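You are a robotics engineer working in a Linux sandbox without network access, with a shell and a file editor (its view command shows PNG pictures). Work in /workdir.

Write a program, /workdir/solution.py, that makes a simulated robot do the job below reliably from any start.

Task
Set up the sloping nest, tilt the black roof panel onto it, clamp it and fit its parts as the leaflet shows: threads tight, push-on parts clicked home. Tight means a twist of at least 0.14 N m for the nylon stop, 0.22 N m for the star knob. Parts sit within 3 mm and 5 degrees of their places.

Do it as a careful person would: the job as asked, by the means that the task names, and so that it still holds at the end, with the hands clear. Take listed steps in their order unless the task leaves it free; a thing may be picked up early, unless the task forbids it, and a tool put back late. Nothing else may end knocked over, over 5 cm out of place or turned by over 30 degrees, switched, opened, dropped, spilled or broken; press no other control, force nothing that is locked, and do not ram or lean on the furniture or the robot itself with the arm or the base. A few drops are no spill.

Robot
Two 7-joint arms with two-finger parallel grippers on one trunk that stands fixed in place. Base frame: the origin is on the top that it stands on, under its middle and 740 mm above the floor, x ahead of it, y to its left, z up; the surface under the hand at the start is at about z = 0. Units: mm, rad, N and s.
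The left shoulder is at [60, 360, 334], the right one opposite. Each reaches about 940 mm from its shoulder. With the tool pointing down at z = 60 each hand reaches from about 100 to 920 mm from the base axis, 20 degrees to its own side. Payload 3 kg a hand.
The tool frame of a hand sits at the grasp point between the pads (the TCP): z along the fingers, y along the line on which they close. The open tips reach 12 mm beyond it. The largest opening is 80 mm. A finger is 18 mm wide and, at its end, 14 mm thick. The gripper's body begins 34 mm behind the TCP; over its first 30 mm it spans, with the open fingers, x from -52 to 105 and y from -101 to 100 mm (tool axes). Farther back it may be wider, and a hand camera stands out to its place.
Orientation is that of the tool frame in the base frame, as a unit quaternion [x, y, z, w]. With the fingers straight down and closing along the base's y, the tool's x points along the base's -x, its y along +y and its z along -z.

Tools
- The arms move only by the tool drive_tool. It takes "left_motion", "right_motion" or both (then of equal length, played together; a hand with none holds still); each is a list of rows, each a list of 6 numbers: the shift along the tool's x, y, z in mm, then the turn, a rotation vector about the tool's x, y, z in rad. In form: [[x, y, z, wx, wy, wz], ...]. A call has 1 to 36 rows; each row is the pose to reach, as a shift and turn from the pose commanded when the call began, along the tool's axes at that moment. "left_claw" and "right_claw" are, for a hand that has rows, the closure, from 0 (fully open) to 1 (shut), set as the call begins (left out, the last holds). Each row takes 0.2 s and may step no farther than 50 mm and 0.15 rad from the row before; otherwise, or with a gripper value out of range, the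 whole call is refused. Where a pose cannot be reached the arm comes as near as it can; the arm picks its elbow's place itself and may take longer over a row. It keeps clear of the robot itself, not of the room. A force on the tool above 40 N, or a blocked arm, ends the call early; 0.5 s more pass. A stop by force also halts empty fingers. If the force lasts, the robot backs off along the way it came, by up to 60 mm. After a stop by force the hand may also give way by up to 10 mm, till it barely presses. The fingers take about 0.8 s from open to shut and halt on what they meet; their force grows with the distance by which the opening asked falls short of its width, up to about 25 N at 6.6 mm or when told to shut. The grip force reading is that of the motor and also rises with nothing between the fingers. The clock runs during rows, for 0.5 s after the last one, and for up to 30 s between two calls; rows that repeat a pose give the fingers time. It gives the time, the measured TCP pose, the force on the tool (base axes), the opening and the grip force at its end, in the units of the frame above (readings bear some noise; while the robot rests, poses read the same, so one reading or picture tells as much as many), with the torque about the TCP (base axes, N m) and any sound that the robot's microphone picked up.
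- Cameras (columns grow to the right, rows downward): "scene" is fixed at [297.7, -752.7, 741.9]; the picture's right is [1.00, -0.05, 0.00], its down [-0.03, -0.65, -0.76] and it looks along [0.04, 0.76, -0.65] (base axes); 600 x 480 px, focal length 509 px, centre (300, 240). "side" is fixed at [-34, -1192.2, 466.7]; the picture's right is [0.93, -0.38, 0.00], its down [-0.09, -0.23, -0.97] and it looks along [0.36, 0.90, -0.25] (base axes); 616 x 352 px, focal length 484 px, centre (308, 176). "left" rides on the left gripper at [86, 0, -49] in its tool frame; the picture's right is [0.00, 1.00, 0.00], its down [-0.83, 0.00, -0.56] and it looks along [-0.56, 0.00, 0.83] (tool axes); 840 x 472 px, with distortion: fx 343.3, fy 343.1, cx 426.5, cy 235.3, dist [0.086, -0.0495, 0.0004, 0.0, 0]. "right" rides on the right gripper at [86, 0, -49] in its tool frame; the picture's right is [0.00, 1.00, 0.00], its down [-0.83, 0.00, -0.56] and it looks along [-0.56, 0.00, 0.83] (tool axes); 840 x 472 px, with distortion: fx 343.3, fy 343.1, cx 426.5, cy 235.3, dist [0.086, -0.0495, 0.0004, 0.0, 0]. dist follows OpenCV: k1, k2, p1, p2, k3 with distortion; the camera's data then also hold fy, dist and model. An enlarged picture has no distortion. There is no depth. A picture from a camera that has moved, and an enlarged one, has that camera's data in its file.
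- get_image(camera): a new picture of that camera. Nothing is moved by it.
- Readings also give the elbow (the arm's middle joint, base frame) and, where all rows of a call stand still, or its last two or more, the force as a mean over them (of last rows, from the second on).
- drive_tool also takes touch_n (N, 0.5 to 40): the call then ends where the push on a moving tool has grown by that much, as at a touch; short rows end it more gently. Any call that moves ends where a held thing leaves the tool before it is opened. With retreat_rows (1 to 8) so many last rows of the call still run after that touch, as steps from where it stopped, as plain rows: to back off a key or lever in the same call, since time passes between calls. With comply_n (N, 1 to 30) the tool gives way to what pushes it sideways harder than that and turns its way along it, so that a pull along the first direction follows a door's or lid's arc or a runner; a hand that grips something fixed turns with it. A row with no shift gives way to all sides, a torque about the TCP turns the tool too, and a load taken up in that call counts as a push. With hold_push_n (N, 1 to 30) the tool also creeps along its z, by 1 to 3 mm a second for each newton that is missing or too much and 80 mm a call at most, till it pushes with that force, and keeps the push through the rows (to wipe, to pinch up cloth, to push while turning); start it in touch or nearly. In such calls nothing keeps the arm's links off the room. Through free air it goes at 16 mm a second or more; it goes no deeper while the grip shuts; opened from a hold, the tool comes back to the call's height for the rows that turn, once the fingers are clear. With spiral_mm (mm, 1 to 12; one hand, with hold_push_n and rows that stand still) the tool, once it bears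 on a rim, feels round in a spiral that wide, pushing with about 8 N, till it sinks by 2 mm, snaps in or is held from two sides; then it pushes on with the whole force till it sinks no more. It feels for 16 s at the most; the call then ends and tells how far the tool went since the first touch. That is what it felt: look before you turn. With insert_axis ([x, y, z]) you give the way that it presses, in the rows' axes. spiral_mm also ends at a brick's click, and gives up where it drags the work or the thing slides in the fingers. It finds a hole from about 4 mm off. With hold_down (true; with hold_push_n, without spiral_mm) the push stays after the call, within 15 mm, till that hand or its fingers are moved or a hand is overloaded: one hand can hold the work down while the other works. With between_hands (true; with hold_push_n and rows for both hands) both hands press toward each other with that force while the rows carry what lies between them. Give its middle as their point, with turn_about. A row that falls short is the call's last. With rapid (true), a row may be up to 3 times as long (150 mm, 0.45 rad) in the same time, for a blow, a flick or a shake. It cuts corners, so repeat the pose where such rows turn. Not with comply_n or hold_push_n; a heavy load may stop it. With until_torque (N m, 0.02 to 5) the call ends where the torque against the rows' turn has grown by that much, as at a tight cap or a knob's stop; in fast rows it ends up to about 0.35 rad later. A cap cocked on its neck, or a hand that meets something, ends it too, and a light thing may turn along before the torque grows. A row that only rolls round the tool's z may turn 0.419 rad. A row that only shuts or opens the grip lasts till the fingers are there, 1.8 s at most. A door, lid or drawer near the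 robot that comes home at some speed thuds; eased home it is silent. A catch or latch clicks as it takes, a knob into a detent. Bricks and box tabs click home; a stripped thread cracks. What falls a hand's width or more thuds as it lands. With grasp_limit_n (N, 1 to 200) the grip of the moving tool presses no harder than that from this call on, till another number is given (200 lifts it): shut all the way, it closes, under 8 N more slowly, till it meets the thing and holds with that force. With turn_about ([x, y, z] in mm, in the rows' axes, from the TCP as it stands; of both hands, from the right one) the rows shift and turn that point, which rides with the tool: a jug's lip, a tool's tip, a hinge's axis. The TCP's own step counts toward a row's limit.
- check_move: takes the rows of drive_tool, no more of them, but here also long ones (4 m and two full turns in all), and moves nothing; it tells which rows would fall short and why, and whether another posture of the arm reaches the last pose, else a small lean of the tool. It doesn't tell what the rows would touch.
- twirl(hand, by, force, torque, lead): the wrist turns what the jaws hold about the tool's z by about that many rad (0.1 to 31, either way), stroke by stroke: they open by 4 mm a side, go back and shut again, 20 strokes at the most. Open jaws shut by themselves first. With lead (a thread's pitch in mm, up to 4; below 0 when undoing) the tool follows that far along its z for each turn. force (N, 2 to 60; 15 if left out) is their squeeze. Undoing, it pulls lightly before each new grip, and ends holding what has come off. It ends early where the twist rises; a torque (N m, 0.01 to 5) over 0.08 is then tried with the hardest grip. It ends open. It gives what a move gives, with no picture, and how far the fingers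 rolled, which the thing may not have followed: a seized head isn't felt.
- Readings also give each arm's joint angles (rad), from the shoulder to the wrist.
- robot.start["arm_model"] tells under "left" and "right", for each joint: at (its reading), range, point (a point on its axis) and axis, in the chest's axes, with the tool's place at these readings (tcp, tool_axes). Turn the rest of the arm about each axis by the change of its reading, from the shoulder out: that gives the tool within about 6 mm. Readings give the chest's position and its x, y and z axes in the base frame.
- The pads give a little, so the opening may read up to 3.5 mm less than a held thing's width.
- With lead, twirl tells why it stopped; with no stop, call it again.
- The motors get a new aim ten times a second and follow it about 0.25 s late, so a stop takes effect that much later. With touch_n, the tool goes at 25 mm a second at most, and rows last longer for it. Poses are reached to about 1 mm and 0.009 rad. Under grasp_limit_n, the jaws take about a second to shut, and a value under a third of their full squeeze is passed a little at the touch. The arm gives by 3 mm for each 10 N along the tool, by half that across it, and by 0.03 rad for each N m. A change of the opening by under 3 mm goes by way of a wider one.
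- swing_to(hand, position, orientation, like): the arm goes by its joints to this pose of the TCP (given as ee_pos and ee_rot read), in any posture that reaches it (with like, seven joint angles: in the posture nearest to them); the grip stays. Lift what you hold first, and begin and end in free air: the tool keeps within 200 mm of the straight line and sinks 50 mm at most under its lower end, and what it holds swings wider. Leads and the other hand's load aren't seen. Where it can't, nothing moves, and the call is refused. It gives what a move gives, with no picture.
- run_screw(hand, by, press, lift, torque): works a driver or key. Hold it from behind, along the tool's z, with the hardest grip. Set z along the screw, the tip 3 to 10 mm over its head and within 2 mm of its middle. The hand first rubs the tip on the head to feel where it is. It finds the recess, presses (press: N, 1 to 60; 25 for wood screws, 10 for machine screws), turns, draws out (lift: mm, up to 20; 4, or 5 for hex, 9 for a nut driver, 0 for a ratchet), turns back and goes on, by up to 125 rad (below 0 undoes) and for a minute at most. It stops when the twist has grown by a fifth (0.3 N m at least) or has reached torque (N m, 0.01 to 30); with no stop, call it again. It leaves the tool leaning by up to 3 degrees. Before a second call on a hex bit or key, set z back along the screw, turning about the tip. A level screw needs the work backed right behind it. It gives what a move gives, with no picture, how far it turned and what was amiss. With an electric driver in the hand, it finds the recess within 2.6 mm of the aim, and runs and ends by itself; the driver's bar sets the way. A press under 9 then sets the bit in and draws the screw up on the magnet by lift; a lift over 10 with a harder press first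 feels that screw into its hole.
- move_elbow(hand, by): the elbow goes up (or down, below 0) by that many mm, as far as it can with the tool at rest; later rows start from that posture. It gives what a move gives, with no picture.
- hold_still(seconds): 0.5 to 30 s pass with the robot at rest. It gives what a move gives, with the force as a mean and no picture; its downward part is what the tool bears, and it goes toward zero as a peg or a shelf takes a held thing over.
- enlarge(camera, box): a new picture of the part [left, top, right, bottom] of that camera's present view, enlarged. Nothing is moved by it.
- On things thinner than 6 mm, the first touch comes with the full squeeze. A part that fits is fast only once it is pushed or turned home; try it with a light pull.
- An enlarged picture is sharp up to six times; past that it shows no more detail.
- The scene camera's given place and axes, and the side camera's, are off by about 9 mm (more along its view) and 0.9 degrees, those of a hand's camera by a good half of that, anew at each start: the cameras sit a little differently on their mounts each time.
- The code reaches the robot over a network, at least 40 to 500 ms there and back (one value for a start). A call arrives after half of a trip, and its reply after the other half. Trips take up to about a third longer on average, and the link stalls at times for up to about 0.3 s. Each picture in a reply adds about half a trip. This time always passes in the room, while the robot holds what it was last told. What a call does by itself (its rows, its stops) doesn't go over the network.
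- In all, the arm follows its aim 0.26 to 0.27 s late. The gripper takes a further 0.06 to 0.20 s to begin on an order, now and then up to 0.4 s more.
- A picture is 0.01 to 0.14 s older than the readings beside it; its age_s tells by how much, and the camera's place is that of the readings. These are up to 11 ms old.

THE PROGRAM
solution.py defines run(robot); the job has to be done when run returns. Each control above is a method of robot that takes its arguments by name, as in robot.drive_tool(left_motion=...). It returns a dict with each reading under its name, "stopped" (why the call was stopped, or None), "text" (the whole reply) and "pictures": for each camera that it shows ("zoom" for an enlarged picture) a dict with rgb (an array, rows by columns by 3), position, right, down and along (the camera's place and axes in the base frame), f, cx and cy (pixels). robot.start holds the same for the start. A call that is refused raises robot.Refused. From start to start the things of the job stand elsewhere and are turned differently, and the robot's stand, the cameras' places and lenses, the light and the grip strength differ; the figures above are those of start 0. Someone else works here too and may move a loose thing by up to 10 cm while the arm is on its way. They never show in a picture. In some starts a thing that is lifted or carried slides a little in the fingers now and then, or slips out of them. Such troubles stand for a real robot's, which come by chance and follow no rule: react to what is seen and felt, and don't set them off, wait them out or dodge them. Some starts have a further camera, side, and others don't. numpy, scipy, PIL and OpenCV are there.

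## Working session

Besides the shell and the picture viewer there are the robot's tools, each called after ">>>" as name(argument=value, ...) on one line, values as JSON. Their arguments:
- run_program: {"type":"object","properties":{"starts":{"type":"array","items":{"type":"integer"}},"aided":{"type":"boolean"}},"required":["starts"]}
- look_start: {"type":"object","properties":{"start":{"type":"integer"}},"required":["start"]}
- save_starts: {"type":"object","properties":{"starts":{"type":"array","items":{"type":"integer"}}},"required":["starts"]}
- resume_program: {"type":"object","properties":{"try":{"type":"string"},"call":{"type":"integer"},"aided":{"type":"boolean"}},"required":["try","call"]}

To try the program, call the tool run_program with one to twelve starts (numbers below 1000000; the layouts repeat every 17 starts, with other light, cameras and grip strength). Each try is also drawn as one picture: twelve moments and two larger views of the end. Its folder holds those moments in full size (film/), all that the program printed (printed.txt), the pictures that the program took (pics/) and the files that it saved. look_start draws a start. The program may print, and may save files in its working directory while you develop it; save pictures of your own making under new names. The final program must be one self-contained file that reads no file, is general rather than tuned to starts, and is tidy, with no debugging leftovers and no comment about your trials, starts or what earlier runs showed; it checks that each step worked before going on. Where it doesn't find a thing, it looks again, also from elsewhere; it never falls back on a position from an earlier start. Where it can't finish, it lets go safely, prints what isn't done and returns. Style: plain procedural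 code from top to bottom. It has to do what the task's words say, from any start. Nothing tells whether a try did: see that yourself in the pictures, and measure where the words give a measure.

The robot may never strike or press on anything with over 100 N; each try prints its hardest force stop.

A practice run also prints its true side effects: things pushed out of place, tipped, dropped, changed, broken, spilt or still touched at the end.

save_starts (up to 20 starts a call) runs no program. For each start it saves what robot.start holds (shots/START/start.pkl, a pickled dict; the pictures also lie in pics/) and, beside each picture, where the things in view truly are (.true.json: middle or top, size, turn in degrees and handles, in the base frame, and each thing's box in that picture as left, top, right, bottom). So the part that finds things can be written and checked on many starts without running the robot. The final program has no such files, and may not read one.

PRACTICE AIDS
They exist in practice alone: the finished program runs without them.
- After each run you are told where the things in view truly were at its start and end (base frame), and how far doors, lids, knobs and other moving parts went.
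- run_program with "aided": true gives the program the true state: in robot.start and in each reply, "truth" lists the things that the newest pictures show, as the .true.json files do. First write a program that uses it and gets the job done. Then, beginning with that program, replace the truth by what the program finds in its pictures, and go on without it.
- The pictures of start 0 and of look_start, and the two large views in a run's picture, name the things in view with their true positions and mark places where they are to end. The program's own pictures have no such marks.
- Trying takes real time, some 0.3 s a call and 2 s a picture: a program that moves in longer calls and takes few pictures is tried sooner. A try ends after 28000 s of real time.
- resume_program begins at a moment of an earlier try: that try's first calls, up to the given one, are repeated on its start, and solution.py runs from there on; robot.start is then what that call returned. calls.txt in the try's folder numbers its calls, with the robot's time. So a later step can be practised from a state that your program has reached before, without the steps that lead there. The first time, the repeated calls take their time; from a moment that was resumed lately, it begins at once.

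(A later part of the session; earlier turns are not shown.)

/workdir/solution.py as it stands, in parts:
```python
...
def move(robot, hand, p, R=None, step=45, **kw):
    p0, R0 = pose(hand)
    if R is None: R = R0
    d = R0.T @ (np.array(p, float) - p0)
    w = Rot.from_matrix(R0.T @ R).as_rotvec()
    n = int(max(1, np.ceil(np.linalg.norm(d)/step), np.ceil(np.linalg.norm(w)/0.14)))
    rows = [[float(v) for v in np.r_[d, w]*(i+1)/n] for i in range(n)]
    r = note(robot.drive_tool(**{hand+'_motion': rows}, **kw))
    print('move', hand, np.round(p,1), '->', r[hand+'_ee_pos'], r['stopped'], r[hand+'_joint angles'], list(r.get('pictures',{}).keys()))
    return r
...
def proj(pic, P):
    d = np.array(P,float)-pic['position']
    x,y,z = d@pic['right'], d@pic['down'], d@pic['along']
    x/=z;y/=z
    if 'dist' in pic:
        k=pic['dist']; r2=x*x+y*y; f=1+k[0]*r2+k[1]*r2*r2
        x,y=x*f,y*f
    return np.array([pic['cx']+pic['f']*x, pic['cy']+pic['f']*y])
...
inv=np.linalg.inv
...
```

View /workdir/v/a.png

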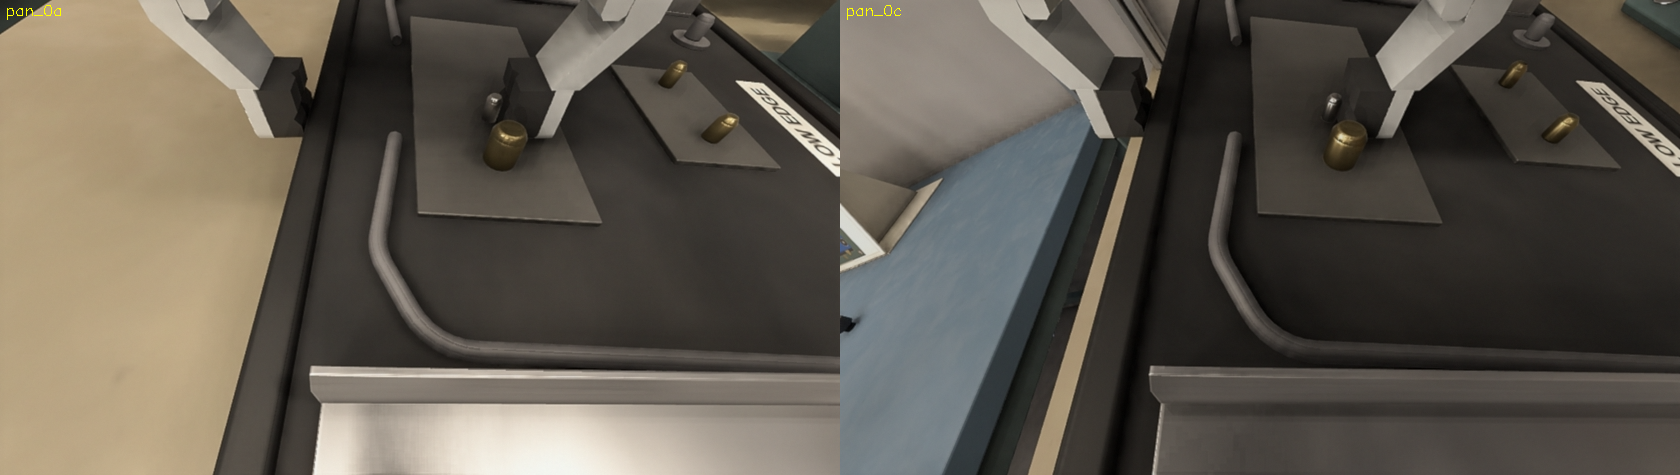

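```bash
mkdir -p /workdir/src; cd /workdir/src; cat > 1_head.py <<'EOF'
"""Builds the sunroof module in the order of its leaflet.

Everything is located by fitting its known shape to the edges in the hand cameras' pictures.
Poses are 4 x 4 matrices in the base frame; lengths are in mm and angles in degrees unless noted.
"""
import cv2
import numpy as np
from numpy.linalg import inv, norm
from scipy.optimize import least_squares
from scipy.spatial.transform import Rotation

HANDS = ("left", "right")
job = {}  # the robot, its newest readings and what is known about the bench


# ---------------------------------------------------------------- poses

def unit(v):
    return v / np.maximum(norm(v, axis=-1, keepdims=True), 1e-9)


def frame(axes, origin):
    pose = np.eye(4)
    pose[:3, :3], pose[:3, 3] = axes, origin
    return pose


def shift(x, y, z):
    return frame(np.eye(3), (x, y, z))


def turn(axis, degrees):
    return frame(Rotation.from_euler(axis, degrees, degrees=True).as_matrix(), 0)


def from_row(row):
    """The pose for a shift and a rotation vector (rad)."""
    return frame(Rotation.from_rotvec(row[3:]).as_matrix(), row[:3])


def to_row(pose):
    return np.r_[pose[:3, 3], Rotation.from_matrix(pose[:3, :3]).as_rotvec()]


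def moved(pose, points):
    return np.asarray(points, float) @ pose[:3, :3].T + pose[:3, 3]


def apart(a, b):
    """Distance and angle between two poses."""
    row = to_row(inv(a) @ b)
    return norm(row[:3]), np.degrees(norm(row[3:]))


def lean(a, b):
    """Angle between the z axes of two poses."""
    return np.degrees(np.arccos(np.clip(a[:3, 2] @ b[:3, 2], -1, 1)))


DOWN = turn("y", 180)


EOF
cat > 2_shapes.py <<'EOF'
# ---------------------------------------------------------------- shapes

def solid(rings, spacing=3.0, foot=True, weight=1.0):
    """A convex body through stacked anticlockwise rings: samples on its edges, and its faces."""
    rings = np.array(rings, float)
    onward = np.roll(rings, -1, 1)
    walls = unit(np.cross(onward[:-1] - rings[:-1], rings[1:] - rings[:-1]))
    lid = np.tile(unit(rings[-1].mean(0) - rings[0].mean(0)), (1, rings.shape[1], 1))
    faces = np.concatenate([-lid, walls, lid])
    first = 0 if foot else 1
    tails = np.concatenate([rings[first:], rings[:-1]]).reshape(-1, 3)
    edges = np.concatenate([onward[first:], rings[1:]]).reshape(-1, 3) - tails
    face_a = np.concatenate([faces[first:-1], walls]).reshape(-1, 3)
    face_b = np.concatenate([faces[first + 1:], np.roll(walls, 1, 1)]).reshape(-1, 3)
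    length = norm(edges, axis=1)
    count = np.ceil(length / spacing).astype(int)
    i = np.repeat(np.arange(len(tails)), count)
    share = np.concatenate([(np.arange(n) + 0.5) / n for n in count])[:, None]
    normals = np.concatenate([walls.reshape(-1, 3), -lid[0, :1], lid[0, :1]])
    anchors = np.concatenate([rings[:-1].reshape(-1, 3), rings[0, :1], rings[-1, :1]])
    return dict(point=tails[i] + share * edges[i], way=unit(edges)[i], face_a=face_a[i], face_b=face_b[i],
                weight=weight * (length / count / spacing)[i], corners=rings.reshape(-1, 3),
                normals=normals, offsets=(normals * anchors).sum(1))


def block(x0, x1, y0, y1, z0, z1, **options):
    (x0, x1), (y0, y1) = sorted((x0, x1)), sorted((y0, y1))
    return solid([[(x0, y0, z), (x1, y0, z), (x1, y1, z), (x0, y1, z)] for z in (z0, z1)], **options)


def lathe(profile, x=0, y=0, sides=24, lobes=0.0, pose=np.eye(4), **options):
    """A turned body from (radius, height) pairs; lobes makes it a six-pointed star."""
    a = np.arange(sides) * 2 * np.pi / sides
    wave = lobes * np.cos(6 * a)
    return solid([moved(pose, np.c_[x + (r + wave) * np.cos(a), y + (r + wave) * np.sin(a), np.full(sides, z)])
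                  for r, z in profile], **options)


def circle(radius, z, x=0, y=0):
    """The rim of a hole or inlay, in an upper face or, at z = 0, in the underside."""
    return lathe([(radius, z), (radius, z + 0.1)], x, y, foot=False, pose=np.eye(4) if z else DOWN)


def pin(x, y, radius, z0, z1):
    return lathe([(radius, z0), (radius, z1 - 1.2), (radius - 1, z1)], x, y, 12, foot=False, weight=0.4)


def shape(*solids):
    whole = {key: np.concatenate([s[key] for s in solids]) for key in ("point", "way", "face_a", "face_b", "weight")}
    whole["sharp"] = (whole["face_a"] * whole["face_b"]).sum(1) < 0.8
    whole["cloud"] = whole["point"][np.unique(np.round(whole["point"] / 4), axis=0, return_index=True)[1]]
    whole["middle"] = (whole["point"].min(0) + whole["point"].max(0)) / 2
    whole["solids"] = solids
    return whole


def nest_shape():
    """x runs up the slope, y to the left and z off the plate, from midway between the pad pins."""
    solids = [block(-133.8, 124.6, -204, 204, -10, 0, spacing=8, foot=False),
              block(-128.2, -111.8, -42.7, 42.7, 0, 0.3, foot=False)]
    for s in (-1, 1):
        for x in (-60, 60):
            solids += [lathe([(11.8, 0), (11.8, 5.3)], x, s * 110, 6, foot=False), pin(x, s * 110, 4, 5.3, 16)]
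        solids += [lathe([(12, 0), (12, 5.2)], -117.7, s * 70), pin(-117.7, s * 70, 4, 5.2, 15.5),
                   block(-13.7, 13.7, s * 162, s * 202.6, 0, 35.1),
                   pin(0, s * 176, 4, 35.1, 60.1), pin(0, s * 194, 2.5, 35.1, 43.7)]
    return shape(*solids)


def panel_shape():
    """Axes as the panel lies on the nest, from the middle of its underside."""
    solids = [block(-105, 105, -160, 160, 0, 4, spacing=8, weight=0),
              block(-89.4, -74.7, -30.4, 30.4, 4, 4.4, foot=False), block(-52, -14, -30, 30, 4, 6, foot=False),
              block(22, 72, -56, 58, 4, 6, foot=False), pin(47, 36, 5, 6, 16.6), pin(47, 16, 2.5, 6, 13.4)]
    for s in (-1, 1):
        solids += [block(-105, 105, s * 152.3, s * 160, 0, 6, spacing=8),
                   block(s * 97.3, s * 105, -152.3, 152.3, 0, 6, spacing=8),
                   block(-90, 90, s * 98.2, s * 100.2, 4, 21, spacing=6, foot=False, weight=0.5),
                   block(-90, 90, s * 119.8, s * 121.8, 4, 21, spacing=6, foot=False, weight=0.5),
                   block(-19, 72, s * 91, s * 95, 4, 9, weight=0),
                   lathe([(9, 4), (9, 6)], -72, s * 66, foot=False),
                   pin(-72, s * 66, 4, 6, 16), pin(-74, s * 110, 3, 6, 16), pin(-33, s * 17, 3, 6, 15)]
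    return shape(*solids)


NEST = nest_shape()
NEST_RISE = shift(0, 0, 112.4) @ turn("y", -30)  # from the nest's footprint to its plate
PANEL = panel_shape()
BEARER_HEIGHT = 35

# The leaflet on its stand, and the nest's foot, both from the nest's footprint.
LEAFLET = solid([[(x, y, z) for x, z in ((165, 0), (165, 112), (345, 395), (600, 395), (600, 0))]
                 for y in (-235, 235)], spacing=12)
NEST_FOOT = shape(block(-108, 122, -190, 190, 0, 12, spacing=6), block(90, 100, -165, 165, 0, 150, spacing=6))

# Tool frame: the gripper's body, wrist, counterweight, camera and camera boom as x, y and z ranges.
HAND_BODY = [(-20, 20, -102, 102, -108, -34), (-44, 44, -90, 90, -150, -100), (-52, -20, -18, 18, -92, -54),
             (66, 105, -17, 17, -94, -56), (20, 70, -8, 8, -104, -74)]

ROUND = range(0, 360, 15)
ON_ITS_SIDE = shift(0, 0, 16) @ turn("x", 90)

# A part's origin is where its underside meets its place. width and grip: where the fingers hold it;
# alike: turns about z that leave it the same; entry: how far above its place it first meets anything.
KINDS = {
    "rest pad": dict(
        shape=shape(lathe([(14, 0), (14, 20), (12.2, 22)]), circle(4.6, 0)),
        width=28, grip=(0, 0, 16), alike=ROUND, entry=11, fastening="snap"),
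    "nylon stop": dict(
        shape=shape(lathe([(12, 0), (12, 48.8), (9.2, 52)]), circle(4.6, 0)),
        width=24, grip=(0, 0, 38), alike=ROUND, entry=11, fastening="thread", torque=0.2),
    "clamp bar": dict(
        shape=shape(block(-11, 11, -20, 26, 0, 14), block(-11, 11, -28, -20, 0, 14), circle(4.8, 14),
                    circle(3.3, 14, y=18), circle(5.4, 0), circle(3.9, 0, y=18)),
        width=22, grip=(0, 0, 15), alike=(0,), entry=26, fastening=None),
    "star knob": dict(
        shape=shape(lathe([(9.2, 0), (9.2, 17)]), circle(6, 29.2), circle(4.6, 0),
                    lathe([(15.9, 17), (15.9, 27.6), (14.4, 29.1)], sides=48, lobes=1.5)),
        width=31.5, grip=(0, 0, 25), alike=range(0, 360, 60), entry=12, fastening="thread", torque=0.3),
    "rail buffer": dict(
        shape=shape(lathe([(8, 0), (8, 32), (6, 34)]), circle(3.6, 0)),
        width=16, grip=(0, 0, 30), alike=ROUND, entry=16, fastening="snap"),
    "rail slider": dict(
        shape=shape(block(-8, 8, -22, 22, 0, 14.2), block(-6, 6, -11.6, 11.6, 14.2, 36, foot=False)),
        width=12, grip=(0, 0, 31), alike=(0, 180), entry=16, fastening=None),
    "drain spout": dict(
        shape=shape(lathe([(9.5, 0), (9.5, 16)]), lathe([(6.2, 16), (6.2, 21)]), lathe([(7.5, 21), (6.1, 27)]),
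                    lathe([(7.5, 27), (5.9, 34)]), circle(4.2, 34), circle(4.6, 0)),
        width=19, grip=(0, 0, 15.5), alike=ROUND, entry=11, fastening="snap"),
    "motor": dict(
        shape=shape(block(-22, 22, -28, 20, 0, 27.8), lathe([(15.3, 27.8), (15.3, 32.2)]),
                    lathe([(16, 28), (16, 82), (14, 84)], pose=ON_ITS_SIDE, foot=False),
                    lathe([(6, 84), (6, 88)], pose=ON_ITS_SIDE, foot=False), circle(5.6, 0), circle(3.4, 0, y=-20)),
        width=44, grip=(0, -16, 17), alike=(0,), entry=12, fastening="snap"),
    "control box": dict(
        shape=shape(block(-17, 17, -28, 28, 0, 22), circle(3.6, 0, y=-17), circle(3.6, 0, y=17),
                    *[block(-13, 13, y - 1, y + 1, 22, 22.6, foot=False, weight=0.3) for y in range(-21, 22, 6)]),
        width=34, grip=(0, 0, 16), alike=(0, 180), entry=10, fastening="snap"),
}


EOF
cat > 3_motion.py <<'EOF'
# ---------------------------------------------------------------- the arms

def command(name, **arguments):
    """Runs one of the robot's controls and keeps its readings and what was heard."""
    reply = getattr(job["robot"], name)(**arguments)
    job["readings"] = reply
    job["heard"] += [line for line in reply["text"].splitlines() if line.startswith("heard")]
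    return reply


def tool(hand):
    readings = job["readings"]
    return frame(Rotation.from_quat(readings[hand + "_ee_rot"]).as_matrix(), readings[hand + "_ee_pos"])


def joints(hand):
    return np.array(job["readings"][hand + "_joint angles"])


def opening(hand):
    return job["readings"][hand + "_width"]


def other(hand):
    return HANDS[hand == "left"]


def read_arm(start, hand):
    model, chest = start["arm_model"][hand], np.array(start["chest position"])
    axes = Rotation.from_matrix(np.transpose(model["tool_axes"])).as_matrix()
    return dict(at=np.array(model["at"]), low=np.array(model["range"])[:, 0], high=np.array(model["range"])[:, 1],
                point=chest + model["point"], axis=unit(np.array(model["axis"])),
                tool=frame(axes, chest + model["tcp"]))


def forward(hand, postures):
    """Tool poses, and a point and the axis of every joint, for rows of joint angles."""
    arm = job["arm"][hand]
    postures = np.atleast_2d(postures)
    chain = np.tile(np.eye(4), (len(postures), 1, 1))
    link, points, axes = chain.copy(), [], []
    for point, axis, angles in zip(arm["point"], arm["axis"], (postures - arm["at"]).T):
        points.append(chain[:, :3, :3] @ point + chain[:, :3, 3])
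        axes.append(chain[:, :3, :3] @ axis)
        link[:, :3, :3] = Rotation.from_rotvec(np.outer(angles, axis)).as_matrix()
        link[:, :3, 3] = point - link[:, :3, :3] @ point
        chain = chain @ link
    return chain @ arm["tool"], np.stack(points, 1), np.stack(axes, 1)


def solve(hand, goals, seeds):
    """Joint angles for tool poses, and how far (rad) each posture is from a limit; -1 if out of reach."""
    low, high = job["arm"][hand]["low"], job["arm"][hand]["high"]
    goals, postures = np.array(goals), np.array(seeds, float)
    for pull in [0.15] * 35 + [0] * 10:
        poses, points, axes = forward(hand, postures)
        twist = Rotation.from_matrix(goals[:, :3, :3] @ poses[:, :3, :3].transpose(0, 2, 1)).as_rotvec()
        error = np.c_[(goals - poses)[:, :3, 3] / 300, twist]
        effect = np.concatenate([np.cross(axes, poses[:, None, :3, 3] - points) / 300, axes], 2)
        jacobian = effect.transpose(0, 2, 1)
        off_middle = (2 * postures - low - high) / (high - low)
        wish = -pull * (off_middle ** 5 + off_middle * (0, 0, 2, 0, 0, 0, 0))[..., None]
        change = effect @ inv(jacobian @ effect + 0.002 * np.eye(6)) @ (error[..., None] - jacobian @ wish) + wish
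        change = change[..., 0] / np.maximum(1, np.abs(change).max(1) / 0.4)
        postures = np.clip(postures + change, low, high)
    slack = np.minimum(postures - low, high - postures)
    slack[:, 3] = np.minimum(slack[:, 3], postures[:, 3] - 0.55)  # the elbow is straight before its limit
    return postures, np.where(norm(error, axis=1) < 0.004, slack.min(1), -1)


def best_postures(hand, goals):
    """The most relaxed elbow-up posture for each tool pose, and its slack."""
    arm, goals = job["arm"][hand], np.array(goals)
    towards = goals[:, :3, 3] - arm["point"][0]
    seeds = np.tile([0, 0, 0, 2.1, 0, 1.2, 0], (3, len(goals), 1))
    seeds[:, :, 0] = np.arctan2(towards[:, 1], towards[:, 0]) * arm["axis"][0, 2]
    seeds[:, :, 6] = np.linspace(arm["low"][6] + 0.9, arm["high"][6] - 0.9, 3)[:, None]
    postures, slack = solve(hand, np.tile(goals, (3, 1, 1)), seeds.reshape(-1, 7))
    slack[(np.abs(postures[:, 2]) > 1.0) | (np.abs(postures[:, 4]) > 1.9)] = -1
    best = slack.reshape(3, -1).argmax(0) * len(goals) + np.arange(len(goals))
    return postures[best], slack[best]


def arm_balls(hand, postures):
    """Balls that cover an arm from its base to its wrist: centres and radii."""
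    poses, points, axes = forward(hand, postures)
    shoulder, elbow, wrist = points[:, 1], points[:, 3], points[:, 5]
    balls = [(shoulder - (0, 0, drop), 72) for drop in (310, 250, 190, 130)]
    balls += [(shoulder + s * axes[:, 1], 66) for s in (-62, 62)]
    balls += [(shoulder + t * (points[:, 2] - shoulder), 60) for t in (0.3, 0.55, 0.8)]
    balls += [(elbow + s * axes[:, 3], 60) for s in (-50, 50)]
    balls += [(elbow + t * (wrist - elbow), 65) for t in (0.25, 0.5, 0.75, 1)]
    balls += [(poses[:, :3, 3] - back * poses[:, :3, 2], 46) for back in (150, 200, 245)]
    return np.stack([centre for centre, _ in balls], 1), np.array([radius for _, radius in balls])


def finger_boxes(width):
    half = width / 2
    return [(-x, x, *sorted((s * (half + y0), s * (half + y1))), z0, z1)
            for x, y0, y1, z0, z1 in ((9, 0, 14, -6, 12), (10, 8, 20, -15, -6), (11, 9, 26, -34, -15)) for s in (-1, 1)]


def obstacles(ignored):
    """What a hand has to keep off: a cloud of points, and the large bodies with their poses."""
    footprint = job["nest"] @ inv(NEST_RISE)
    slabs = [(block(-2000, 2000, -2000, 2000, -500, 0, spacing=4000), np.eye(4)), (LEAFLET, footprint),
             (NEST["solids"][0], job["nest"])]
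    clouds = [moved(job["nest"], NEST["cloud"]), moved(footprint, NEST_FOOT["cloud"]),
              moved(footprint, LEAFLET["point"])]
    if job["panel"] is not None:
        slabs.append((PANEL["solids"][0], job["panel"]))
        clouds.append(moved(job["panel"], PANEL["cloud"]))
    clouds += [moved(part["pose"], KINDS[part["kind"]]["shape"]["cloud"])
               for part in job["loose"] + job["fitted"] if part is not ignored]
    return np.concatenate(clouds), slabs


def clearance(hand, postures, width, ignored=None, load=None):
    """For each posture, the least gap from the hand, its load and the arm to anything else."""
    poses = forward(hand, postures)[0]
    boxes = np.array(finger_boxes(width) + HAND_BODY + ([] if load is None else [load]), float)
    low, high = boxes[:, None, 0::2], boxes[:, None, 1::2]
    picks = np.array([(x, y, z) for x in (0, 1) for y in (0, 1) for z in (0, 1)], bool)
    corners = np.where(picks, high, low).reshape(-1, 3)
    allowance = np.where(np.arange(len(corners)) < 16, 4.0, 1.0)  # fingertips work close to a surface
    cloud, slabs = obstacles(ignored)
    centres, radii = arm_balls(hand, postures)
    post = [(0, 0, z) for z in range(30, 800, 70)]
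    fixed = np.concatenate([arm_balls(other(hand), joints(other(hand)))[0][0], post])
    robot_radii = np.r_[radii[:9], radii, np.full(len(post), 58)]
    gaps = []
    for pose, own in zip(poses, centres):
        near = cloud[norm(cloud - moved(pose, (0, 0, -40)), axis=1) < 170]
        points = moved(inv(pose), np.concatenate([own[:9], fixed, near]))
        distance = norm(np.maximum(np.maximum(low - points, points - high), 0), axis=2).min(0)
        distance[:len(robot_radii)] -= robot_radii
        gap = min(distance.min(), (norm(own[9:, None] - fixed, axis=2) - radii[9:, None] - robot_radii[9:]).min())
        for slab, slab_pose in slabs:
            local = moved(inv(slab_pose), np.concatenate([moved(pose, corners), own[9:]]))
            above = (local @ slab["normals"].T - slab["offsets"]).max(1)
            gap = min(gap, (above[:len(corners)] * allowance).min(), (above[len(corners):] - radii[9:]).min())
        gaps.append(gap)
    return np.array(gaps)


def follow(hand, path, **options):
    """Drives the tool through poses, one to a row."""
    back = inv(tool(hand))
    return command("drive_tool", **{hand + "_motion": [to_row(back @ pose).tolist() for pose in path]}, **options)


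def drive(hand, goal, pace=30, **options):
    """Drives the tool straight to a pose, by at most pace mm a row."""
    start = tool(hand)
    row = to_row(inv(start) @ goal)
    count = int(np.clip(np.ceil(max(norm(row[:3]), 330 * norm(row[3:])) / pace), 1, 36))
    return follow(hand, [start @ from_row(row * (i + 1) / count) for i in range(count)], **options)


def reach(hand, goal, within=0.7, pace=20, **options):
    """Drives to a pose and trims off what error is left; tells whether the tool got there."""
    for _ in range(5):
        if drive(hand, goal, pace, **options)["stopped"]:
            break
        distance, angle = apart(tool(hand), goal)
        if distance < within and angle < max(0.6, within / 2):
            break
    return apart(tool(hand), goal)[0] < within + 1.5


def stay(hand, rows=1, **options):
    return command("drive_tool", **{hand + "_motion": [[0.0] * 6] * rows}, **options)


def set_fingers(hand, width):
    return stay(hand, **{hand + "_claw": float(np.clip(1 - width / 80, 0, 1))})


def swing(hand, posture):
    """Moves an arm evenly in all joints to a posture; tells whether it got there."""
    goal = forward(hand, posture)[0][0]
    try:
        command("swing_to", hand=hand, position=goal[:3, 3].tolist(), like=posture.tolist(),
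                orientation=Rotation.from_matrix(goal[:3, :3]).as_quat().tolist())
    except job["robot"].Refused:
        count = int(np.abs(posture - joints(hand)).sum() / 0.055) + 2
        path = forward(hand, np.linspace(joints(hand), posture, count))[0]
        for first in range(1, count, 36):
            if apart(tool(hand), path[first - 1])[0] > 8 or follow(hand, path[first:first + 36])["stopped"]:
                break
    distance, angle = apart(tool(hand), goal)
    return distance < 10 and angle < 3


def raised(hand, posture):
    """A posture with the tool higher up and at a comfortable distance from the shoulder."""
    pose, shoulder = forward(hand, posture)[0][0], job["arm"][hand]["point"][0]
    out = (pose[:3, 3] - shoulder) * (1, 1, 0)
    goal = shift(*unit(out)[:2] * (np.clip(norm(out), 350, 680) - norm(out)), max(0, 330 - pose[2, 3])) @ pose
    return solve(hand, [goal], [posture])[0][0]


def travel(hand, posture, load=None):
    """Takes an arm to a posture by the shortest route that keeps well clear of everything."""
    start = joints(hand)
    up, over = raised(hand, start), raised(hand, posture)
    folded = np.array([(up[0] + over[0]) / 2, -0.3, 0, 2.1, 0, 1.3, (up[6] + over[6]) / 2])
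    routes = [[posture], [up, posture], [over, posture], [up, over, posture], [up, folded, over, posture]]
    wanted = min(35, 0.8 * clearance(hand, [start, posture], opening(hand), load=load).min())
    gaps = []
    for route in routes:
        passed = np.concatenate([np.linspace(a, b, int(np.abs(a - b).max() / 0.06) + 3)
                                 for a, b in zip([start] + route, route)])
        gaps.append(clearance(hand, passed, opening(hand), load=load).min())
        if gaps[-1] >= wanted:
            break
    return max(gaps) >= min(wanted, 8) and all(swing(hand, stop) for stop in routes[int(np.argmax(gaps))])


def park(hand):
    """Turns an arm out to its own side, where it is in nobody's way."""
    arm = job["arm"][hand]
    posture = np.array([0.9 * np.sign(arm["point"][0, 1]) * arm["axis"][0, 2], -0.35, 0, 2.2, 0, 1.3, -0.8])
    if np.abs(joints(hand) - posture).max() > 0.3 and not travel(hand, posture):
        raise RuntimeError(f"the {hand} arm could not be moved aside")


EOF
cat > 4_vision.py <<'EOF'
# ---------------------------------------------------------------- fitting shapes to pictures

WIDE = (60, 0, 780, 405)
CLOSE = (186, 202, 666, 472)


def camera_pose(picture):
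    axes = np.c_[picture["right"], picture["down"], picture["along"]]
    return frame(Rotation.from_matrix(axes).as_matrix(), picture["position"])


def photograph(hand, box=WIDE):
    """An undistorted picture from a hand's camera, with the camera's corrected pose as "eye"."""
    picture = dict(job["robot"].enlarge(camera=hand, box=list(box))["pictures"]["zoom"])
    picture.update(hand=hand, tool=tool(hand), width=opening(hand), given=camera_pose(picture),
                   eye=camera_pose(picture) @ job["mount_error"][hand])
    return develop(picture)


def develop(picture):
    picture["tone"] = 100 * np.log(cv2.GaussianBlur(picture["rgb"].astype(np.float32), (0, 0), 0.8) + 60)
    picture["fingers"] = [block(*box, spacing=50) for box in finger_boxes(picture["width"])]
    picture["floor"] = max(1.2, 4 * np.median(norm(picture["tone"][:, 2:] - picture["tone"][:, :-2], axis=2) / 2))
    return picture


def project(picture, points):
    seen = moved(inv(picture["eye"]), points)
    return picture["f"] * seen[..., :2] / np.maximum(seen[..., 2:], 1) + (picture["cx"] - 0.5, picture["cy"] - 0.5)


def in_frame(picture, pixels, margin=3):
    height, width = picture["rgb"].shape[:2]
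    return ((pixels > margin) & (pixels < (width - 1 - margin, height - 1 - margin))).all(-1)


def behind(points, eye, solids, pose, grow):
    """Which points the solids at a pose, grown by some mm, hide from an eye."""
    points, eye = moved(inv(pose), points), moved(inv(pose), eye)
    hidden = np.zeros(len(points), bool)
    for body in solids:
        here = points @ body["normals"].T - body["offsets"] - grow
        there = body["normals"] @ eye - body["offsets"] - grow
        crossing = here / np.where(here == there, 1e-9, here - there)
        enters = np.where(here >= there, crossing, 0).max(1, initial=0)
        hidden |= enters < np.where(here < there, crossing, 1).min(1, initial=1)
    return hidden


def visible_edges(picture, form, pose, screens=()):
    """Edge samples of a shape that a picture should show: indices, pixels and normals in the picture."""
    eye = picture["eye"][:3, 3]
    sight = moved(inv(pose), eye) - form["point"]
    front_a, front_b = (sight * form["face_a"]).sum(1) > 0, (sight * form["face_b"]).sum(1) > 0
    points = moved(pose, form["point"])
    i = np.flatnonzero(((front_a != front_b) | (form["sharp"] & front_a)) & (form["weight"] > 0)
                       & in_frame(picture, project(picture, points)))
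    for screen in [(form["solids"], pose, -0.05), (picture["fingers"], picture["tool"], 1.0), *screens]:
        i = i[~behind(points[i], eye, *screen)]
    pixels = project(picture, points[i])
    along = unit(project(picture, moved(pose, form["point"][i] + 0.1 * form["way"][i])) - pixels)
    return i, pixels, along[:, ::-1] * (1, -1)


def edge_offsets(picture, pixels, normals, span):
    """Where the picture has edges across each sample, in pixels along its normal; 1000 fills the gaps."""
    steps = np.arange(-span - 2, span + 3)
    profile = 0
    for aside in (-1.5, 0, 1.5):
        grid = (pixels + aside * normals[:, ::-1] * (1, -1))[:, None] + steps[:, None] * normals[:, None]
        profile += cv2.remap(picture["tone"], grid.astype(np.float32), None, cv2.INTER_CUBIC,
                             borderMode=cv2.BORDER_REPLICATE) / 3
    slope = norm(profile[:, 2:] - profile[:, :-2], axis=2) / 2
    before, at, after = slope[:, :-2], slope[:, 1:-1], slope[:, 2:]
    peak = (at >= before) & (at > after) & (at > picture["floor"]) & (at > 0.25 * at.max(1, keepdims=True))
    return np.where(peak, steps[2:-2] + 0.5 * (before - after) / np.minimum(before - 2 * at + after, -1e-6), 1000)


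def refine(form, pose, pictures, freedom, axes=None, spans=(6, 4, 3), screens=()):
    """Pulls a shape's edges onto those in the pictures; gives its pose and the share of edges found.

    freedom: how far it may plausibly shift (mm) and turn (degrees) along the axes of the pose "axes".
    """
    scale = np.r_[freedom[:3], np.radians(freedom[3:])]
    axes = (pose if axes is None else axes)[:3, :3]
    total, support = np.zeros(6), 0.0
    for span in spans:
        views = []
        for picture in pictures:
            i, pixels, normals = visible_edges(picture, form, pose, screens)
            if len(i) > 12:
                coarse = max(1.0, picture["f"] / norm(moved(pose, form["middle"]) - picture["eye"][:3, 3]) / 2.5)
                offsets = edge_offsets(picture, pixels, normals, int(span * coarse))
                views.append((picture, i, pixels, normals, offsets, coarse))
        if not views:
            return pose, 0.0
        for _ in range(4):
            pivot = frame(axes, moved(pose, form["middle"]))
            misses, slopes, weights = [], [], []
            for picture, i, pixels, normals, offsets, coarse in views:
                points = moved(pose, form["point"][i])
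                now = project(picture, points)
                miss = ((now - pixels) * normals).sum(1)[:, None] - offsets
                push = np.stack([((project(picture, points + 0.01 * axis) - now) * normals).sum(1) / 0.01
                                 for axis in axes.T], 1)
                misses.append(miss[np.arange(len(i)), np.abs(miss).argmin(1)] / coarse)
                slopes.append(np.c_[push, np.cross(moved(inv(pivot), points), push)] * scale / coarse)
                weights.append(form["weight"][i])
            miss, slope, weight = np.concatenate(misses), np.concatenate(slopes), np.concatenate(weights)
            support = weight[np.abs(miss) < 1].sum() / weight.sum()
            weighted = slope.T * weight / (1 + (miss / (0.28 * span)) ** 2) ** 2
            change = -np.linalg.solve(weighted @ slope + np.eye(6), weighted @ miss + total)
            total += change
            pose = pivot @ from_row(change * scale) @ inv(pivot) @ pose
    return pose, support


def edge_maps(picture):
    """For eight directions, each pixel's distance to the nearest edge that runs that way."""
    if "edge_maps" not in picture:
        tone = picture["tone"]
        gx, gy = cv2.Sobel(tone, cv2.CV_32F, 1, 0) / 8, cv2.Sobel(tone, cv2.CV_32F, 0, 1) / 8
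        edges = cv2.Canny((gx * 50).astype(np.int16), (gy * 50).astype(np.int16), 35 * picture["floor"],
                          70 * picture["floor"], L2gradient=True) > 0
        direction = np.arctan2(2 * (gx * gy).sum(2), (gx * gx - gy * gy).sum(2)) * 4 / np.pi
        picture["edge_maps"] = np.array([
            cv2.distanceTransform(np.uint8(~edges | (np.abs((direction - k + 4) % 8 - 4) > 0.9)), cv2.DIST_L2, 3)
            for k in range(8)])
    return picture["edge_maps"]


def likely_poses(form, poses, shifts, picture, blur, count, screens=()):
    """Tries poses under all shifts and gives the best few, with edges matched to within about blur mm."""
    maps, ranked = edge_maps(picture), []
    for pose in poses:
        i, _, normals = visible_edges(picture, form, pose, screens)
        if len(i) < 12:
            continue
        some = slice(None, None, 1 + len(i) // 200)
        i, bins = i[some], np.round(np.arctan2(normals[some, 1], normals[some, 0]) * 8 / np.pi).astype(int) % 8
        pixels = project(picture, moved(pose, form["point"][i]) + shifts[:, None])
        inside = in_frame(picture, pixels)
        u, v = np.moveaxis(np.round(pixels * inside[..., None]).astype(int), -1, 0)
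        spread = blur * picture["f"] / norm(moved(pose, form["middle"]) - picture["eye"][:3, 3])
        scores = (inside / (1 + (np.minimum(maps[bins, v, u], 99) / spread) ** 2)) @ form["weight"][i]
        ranked.append((scores.max() / form["weight"][i].sum(), shift(*shifts[scores.argmax()]) @ pose))
    return [pose for _, pose in sorted(ranked, key=lambda entry: -entry[0])[:count]]


def grid(axis_a, reach_a, axis_b, reach_b, pitch):
    """Shifts that cover a rectangle."""
    a, b = np.meshgrid(np.arange(-reach_a, reach_a + 0.1, pitch), np.arange(-reach_b, reach_b + 0.1, pitch))
    return np.outer(a, axis_a) + np.outer(b, axis_b)


def best_fit(form, guesses, pictures, freedom, **options):
    fits = [refine(form, guess, pictures, freedom, **options) for guess in guesses]
    return max(fits, key=lambda fit: fit[1], default=(None, 0.0))


# ---------------------------------------------------------------- finding the nest

def look(hand, eye, target, headings=(0, 40, -40, 90, -90)):
    """Takes a wide picture of a point from a place, with the first heading that the arm can manage."""
    goals = []
    along = unit(np.subtract(target, eye))
    for heading in headings:
        right = turn("z", heading)[:3, 1]
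        right = unit(right - along * (right @ along))
        goals.append(frame(np.c_[right, np.cross(along, right), along], eye) @ inv(job["mount"][hand]))
    postures, slack = best_postures(hand, goals)
    for posture in postures[slack > 0.08]:
        if job["nest"] is None:
            arrived = swing(hand, posture)
        else:
            park(other(hand))
            arrived = clearance(hand, [posture], 80)[0] > 25 and travel(hand, posture)
        if arrived:
            set_fingers(hand, 80)
            return photograph(hand)
    return None


def find_nest():
    """Draws both hands back and up, then searches the bench for the nest from above."""
    for hand in HANDS:
        side = np.sign(job["arm"][hand]["point"][0, 1])
        drive(hand, shift(400, tool(hand)[1, 3], 420) @ DOWN, 40)
        drive(hand, shift(400, side * 560, 420) @ DOWN, 40)
    for hand, y in (("right", 100), ("left", 200), ("right", -120), ("left", 20)):
        waiting = joints(hand)
        picture = look(hand, (300, y, 540), (420, y, 100))
        if picture is not None:
            poses = [shift(420, y, 0) @ turn("z", heading) @ NEST_RISE for heading in range(-30, 31, 3)]
            guesses = likely_poses(NEST, poses, grid((1, 0, 0), 160, (0, 1, 0), 240, 8), picture, 5, 3)
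            pose, support = best_fit(NEST, guesses, [picture], (20, 20, 8, 1, 1, 5), axes=np.eye(4), spans=(10, 6, 4, 3))
            if support > 0.55:
                job["nest"] = pose
                return
        swing(hand, waiting)
    raise RuntimeError("the nest was not found")


def calibrate():
    """Views the nest from many sides, to locate it exactly and learn how each camera sits on its hand."""
    middle, sightings = job["nest"][:3, 3], []
    views = [((-110, 0, 280), (0,)), ((-60, -150, 270), (75, 45, 20)), ((10, 0, 310), (0, 30, -30)),
             ((-60, 150, 270), (-75, -45, -20)), ((-200, 0, 220), (0, 30, -30)), ((-70, 0, 300), (140, -140, 100, -100))]
    for hand in reversed(HANDS):
        for offset, headings in views:
            picture = look(hand, middle + offset, middle + (10, 0, 0), headings)
            if picture is not None:
                guesses = likely_poses(NEST, [job["nest"]], grid((1, 0, 0), 24, (0, 1, 0), 24, 3), picture, 3, 1)
                pose, support = best_fit(NEST, guesses, [picture], (20, 20, 20, 3, 3, 3), spans=(14, 8, 5, 3, 2))
                if support > 0.55:
                    sightings.append((picture, inv(picture["eye"]) @ pose))
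        mounts = [to_row(inv(picture["tool"]) @ picture["given"]) for picture, _ in sightings if picture["hand"] == hand]
        if len(mounts) < 3:
            raise RuntimeError(f"the {hand} camera did not show the nest well enough")
        job["mount"][hand] = from_row(np.mean(mounts, 0))

    def unpack(x):
        return {"left": from_row(x[:6]), "right": from_row(x[6:12])}, from_row(x[12:]) @ NEST_RISE

    def disagreement(x):
        errors, nest = unpack(x)
        rows = [to_row(inv(nest) @ picture["given"] @ errors[picture["hand"]] @ seen) for picture, seen in sightings]
        stands_on_bench = x[14:17] * (1, 400, 400)
        return np.r_[(np.array(rows) * (1, 1, 1, 200, 200, 200)).ravel(), stands_on_bench]

    start = np.r_[np.zeros(12), to_row(job["nest"] @ inv(NEST_RISE))]
    job["mount_error"], job["nest"] = unpack(least_squares(disagreement, start, x_scale="jac", loss="soft_l1",
                                                           f_scale=0.4).x)
    for picture, _ in sightings:
        picture["eye"] = picture["given"] @ job["mount_error"][picture["hand"]]
    return [picture for picture, _ in sightings]


EOF
cat > 8_init.py <<'EOF'
def begin(robot):
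    start = robot.start
    job.clear()
    job.update(robot=robot, readings=start, heard=[], nest=None, panel=None, loose=[], fitted=[],
               arm={hand: read_arm(start, hand) for hand in HANDS},
               mount_error={hand: np.eye(4) for hand in HANDS})
    job["mount"] = {hand: inv(tool(hand)) @ camera_pose(start["pictures"][hand]) for hand in HANDS}


EOF
cat > debug.py <<'EOF'

# ---- development logging
import pickle, sys, time
np.set_printoptions(precision=2, suppress=True, linewidth=200)
_log = open('log.txt', 'w'); _n = [0, 0]
def log(*a): print(*a, file=_log, flush=True)
def _stack():
    f = sys._getframe(2); names = []
    while f and f.f_code.co_name != 'run':
        if not f.f_code.co_name.startswith(('<', '_')): names.append(f.f_code.co_name)
        f = f.f_back
    return '/'.join(names[:4][::-1])
_command, _photograph = command, photograph
def command(name, **a):
    hand = a.get('hand') or ('left' if 'left_motion' in a else 'right')
    _n[1] += 1
    try: r = _command(name, **a)
    except Exception as e:
        log(_n[1], _stack(), name, 'REFUSED', e, np.array(a.get('position', 0)), np.array(a.get('like', 0))); raise
    ex = [l[:110] for l in r['text'].split('\n') if not l.startswith(('time_s', 'left_', 'right_', 'chest', 'left j', 'right j', 'stops so'))]
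    T = tool(hand)
    log(_n[1], r['time_s'], _stack(), hand[0], {k: (round(v, 2) if isinstance(v, float) else v) for k, v in a.items() if not isinstance(v, (list, str))} or '', T[:3, 3], 'F', (T[:3, :3].T @ r[hand + '_contact_force']).round(1), 'M', T[:3, :3].T @ r[hand + '_wrist_torque'], 'w', r[hand + '_width'], r[hand + '_grip_force'], ex or '')
    return r
def photograph(hand, *a):
    p = _photograph(hand, *a); _n[0] += 1; _n[1] += 1
    d = {k: v for k, v in p.items() if k not in ('tone', 'fingers', 'rgb')}
    d['png'] = cv2.imencode('.png', p['rgb'])[1]; d['stack'] = _stack(); d['call'] = _n[1]
    d['job'] = {k: v for k, v in job.items() if k not in ('robot', 'readings')}
    d['job']['readings'] = {k: v for k, v in job['readings'].items() if k != 'pictures'}
    pickle.dump(d, open('p%03d.pkl' % _n[0], 'wb')); log(_n[1], 'PIC', _n[0], _stack())
    return p
def _show(v):
    if isinstance(v, np.ndarray) and v.shape == (4, 4):
        return '<%s %s>' % (v[:3, 3].round(1), Rotation.from_matrix(v[:3, :3]).as_euler('xyz', degrees=True).round(1))
    if isinstance(v, dict): return '{%s %s}' % (v.get('kind', ''), _show(v['pose'])) if 'pose' in v else '{..}'
    if isinstance(v, (list, tuple)): return '(' + ', '.join(_show(x) for x in v[:6]) + ')'
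    return str(round(v, 2) if isinstance(v, float) else v)
def _trace(name):
    f = globals()[name]
    def _g(*a, **k):
        t = time.process_time(); r = f(*a, **k); log('  =', name, _show(r), '%.1fs' % (time.process_time() - t)); return r
    globals()[name] = _g
import warnings; warnings.filterwarnings('ignore', message='Gimbal')
for _name in TRACE: _trace(_name)
EOF
cat > t_survey.py <<'EOF'
TRACE=['best_fit']
def run(robot):
    begin(robot); find_nest(); calibrate()
    x,y=job['nest'][:2,3]
    look('left',(x-35,y+355,380),(x-35,y+355,0),(-90,0))
    for eye,tgt in [((x-200,y+100,400),(x-190,y+110,0)),((x-190,y-150,400),(x-170,y-170,0)),((x-60,y-330,420),(x-110,y-370,0)),((x+80,y-350,400),(x+110,y-370,0))]:
        if look('right',eye,tgt) is None: print('noview',eye)
    set_fingers('right',0)
    print(_show(job['nest']),_show(job['mount_error']['left']),_show(job['mount_error']['right']),job['readings']['right_grip_force'])
EOF
cat 1_head.py 2_shapes.py 3_motion.py 4_vision.py 8_init.py t_survey.py debug.py > ../solution.py
```

```text
(no output)
```

>>> run_program(starts=[0], aided=true)

```text
start 0: the program ran to its end; ended at 89 s after 62 calls; force stops 0; side effects: none; picture: runs/009_start0/film.png
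truly, at the start (base frame, mm): black roof panel middle [395.0, 405.0, 46.0], turned 0.0 degrees; clamp bar middle [194.0, -102.0, 7.0], turned -106.0 degrees; rail slider middle [413.0, -352.0, 18.0], turned -126.0 degrees; clamp bar middle [252.0, -316.0, 7.0], turned -80.0 degrees; rail slider middle [306.0, -306.0, 18.0], turned -101.0 degrees; rest pad middle [161.0, 163.0, 11.0], turned -95.0 degrees; rest pad middle [295.0, 133.0, 11.0], turned -78.0 degrees; rest pad middle [216.0, 150.0, 11.0], turned -64.0 degrees; rest pad middle [211.0, 50.0, 11.0], turned -63.0 degrees; nylon stop middle [205.0, -38.0, 26.0], turned -115.0 degrees; nylon stop middle [272.0, -118.0, 26.0], turned -94.0 degrees; star knob middle [319.0, -200.0, 15.0], turned -109.0 degrees; rail buffer middle [508.0, -207.0, 17.0], turned -67.0 degrees; drain spout middle [444.0, -216.0, 17.0], turned -80.0 degrees; star knob middle [206.0, -175.0, 15.0], turned -117.0 degrees; rail buffer middle [312.0, -256.0, 17.0], turned -61.0 degrees
truly, at the end (base frame, mm): black roof panel middle [395.0, 405.0, 46.0], turned 0.0 degrees; clamp bar middle [194.0, -102.0, 7.0], turned -106.0 degrees; rail slider middle [413.0, -352.0, 18.0], turned -126.0 degrees; clamp bar middle [252.0, -316.0, 7.0], turned -80.0 degrees; rail slider middle [306.0, -306.0, 18.0], turned -101.0 degrees; rest pad middle [161.0, 163.0, 11.0], turned -95.0 degrees; rest pad middle [295.0, 133.0, 11.0], turned -78.0 degrees; rest pad middle [216.0, 150.0, 11.0], turned -64.0 degrees; rest pad middle [211.0, 50.0, 11.0], turned -63.0 degrees; nylon stop middle [205.0, -38.0, 26.0], turned -115.0 degrees; nylon stop middle [272.0, -118.0, 26.0], turned -94.0 degrees; star knob middle [319.0, -200.0, 15.0], turned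 -109.0 degrees; rail buffer middle [508.0, -207.0, 17.0], turned -67.0 degrees; drain spout middle [444.0, -216.0, 17.0], turned -80.0 degrees; star knob middle [206.0, -175.0, 15.0], turned -117.0 degrees; rail buffer middle [312.0, -256.0, 17.0], turned -61.0 degrees
<[430.   50.3 112.5] [  0.  -30.    0.1]> <[-0.1 -0.8 -5.4] [-0.3 -0.3 -0. ]> <[0.1 4.5 3.3] [0.5 0.3 0.2]> 19.3
```

```bash
cd /workdir; R=$(ls -d runs/* | tail -1); grep -E "=|REFUSED|\['" $R/log.txt | cut -c1-220
```

```text
  = best_fit (<[428.7  47.8 116.4] [ -0.2 -30.5   0.4]>, 0.87) 0.1s
  = best_fit (<[427.2  48.6 114.6] [ -0.4 -30.4   0.4]>, 0.87) 0.0s
  = best_fit (<[430.3  47.  114.7] [  0.5 -30.6  -0.1]>, 0.9) 0.0s
  = best_fit (<[428.2  48.5 115.5] [ -0.3 -30.5   0.4]>, 0.86) 0.0s
  = best_fit (<[426.9  51.6 115. ] [ -0.7 -30.1   0.6]>, 0.87) 0.0s
  = best_fit (<[426.4  48.5 113.4] [ -0.4 -30.5   0.2]>, 0.81) 0.0s
  = best_fit (<[431.2  50.3 116.3] [  0.6 -29.7   0.1]>, 0.84) 0.0s
  = best_fit (<[431.3  52.1 106.8] [  0.3 -29.7   0. ]>, 0.88) 0.0s
  = best_fit (<[429.4  53.1 111.6] [ -1.4 -30.1   0.9]>, 0.7) 0.0s
  = best_fit (<[428.9  52.2 106.7] [  0.4 -29.7  -0.1]>, 0.86) 0.0s
  = best_fit (<[432.8  52.2 114.5] [  1.6 -30.9  -0.8]>, 0.58) 0.0s
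  = best_fit (<[433.3  51.9 107.6] [  0.3 -29.7   0.2]>, 0.81) 0.0s
  = best_fit (<[431.6  48.4 107. ] [ -0.4 -29.9   0.2]>, 0.84) 0.0s
```

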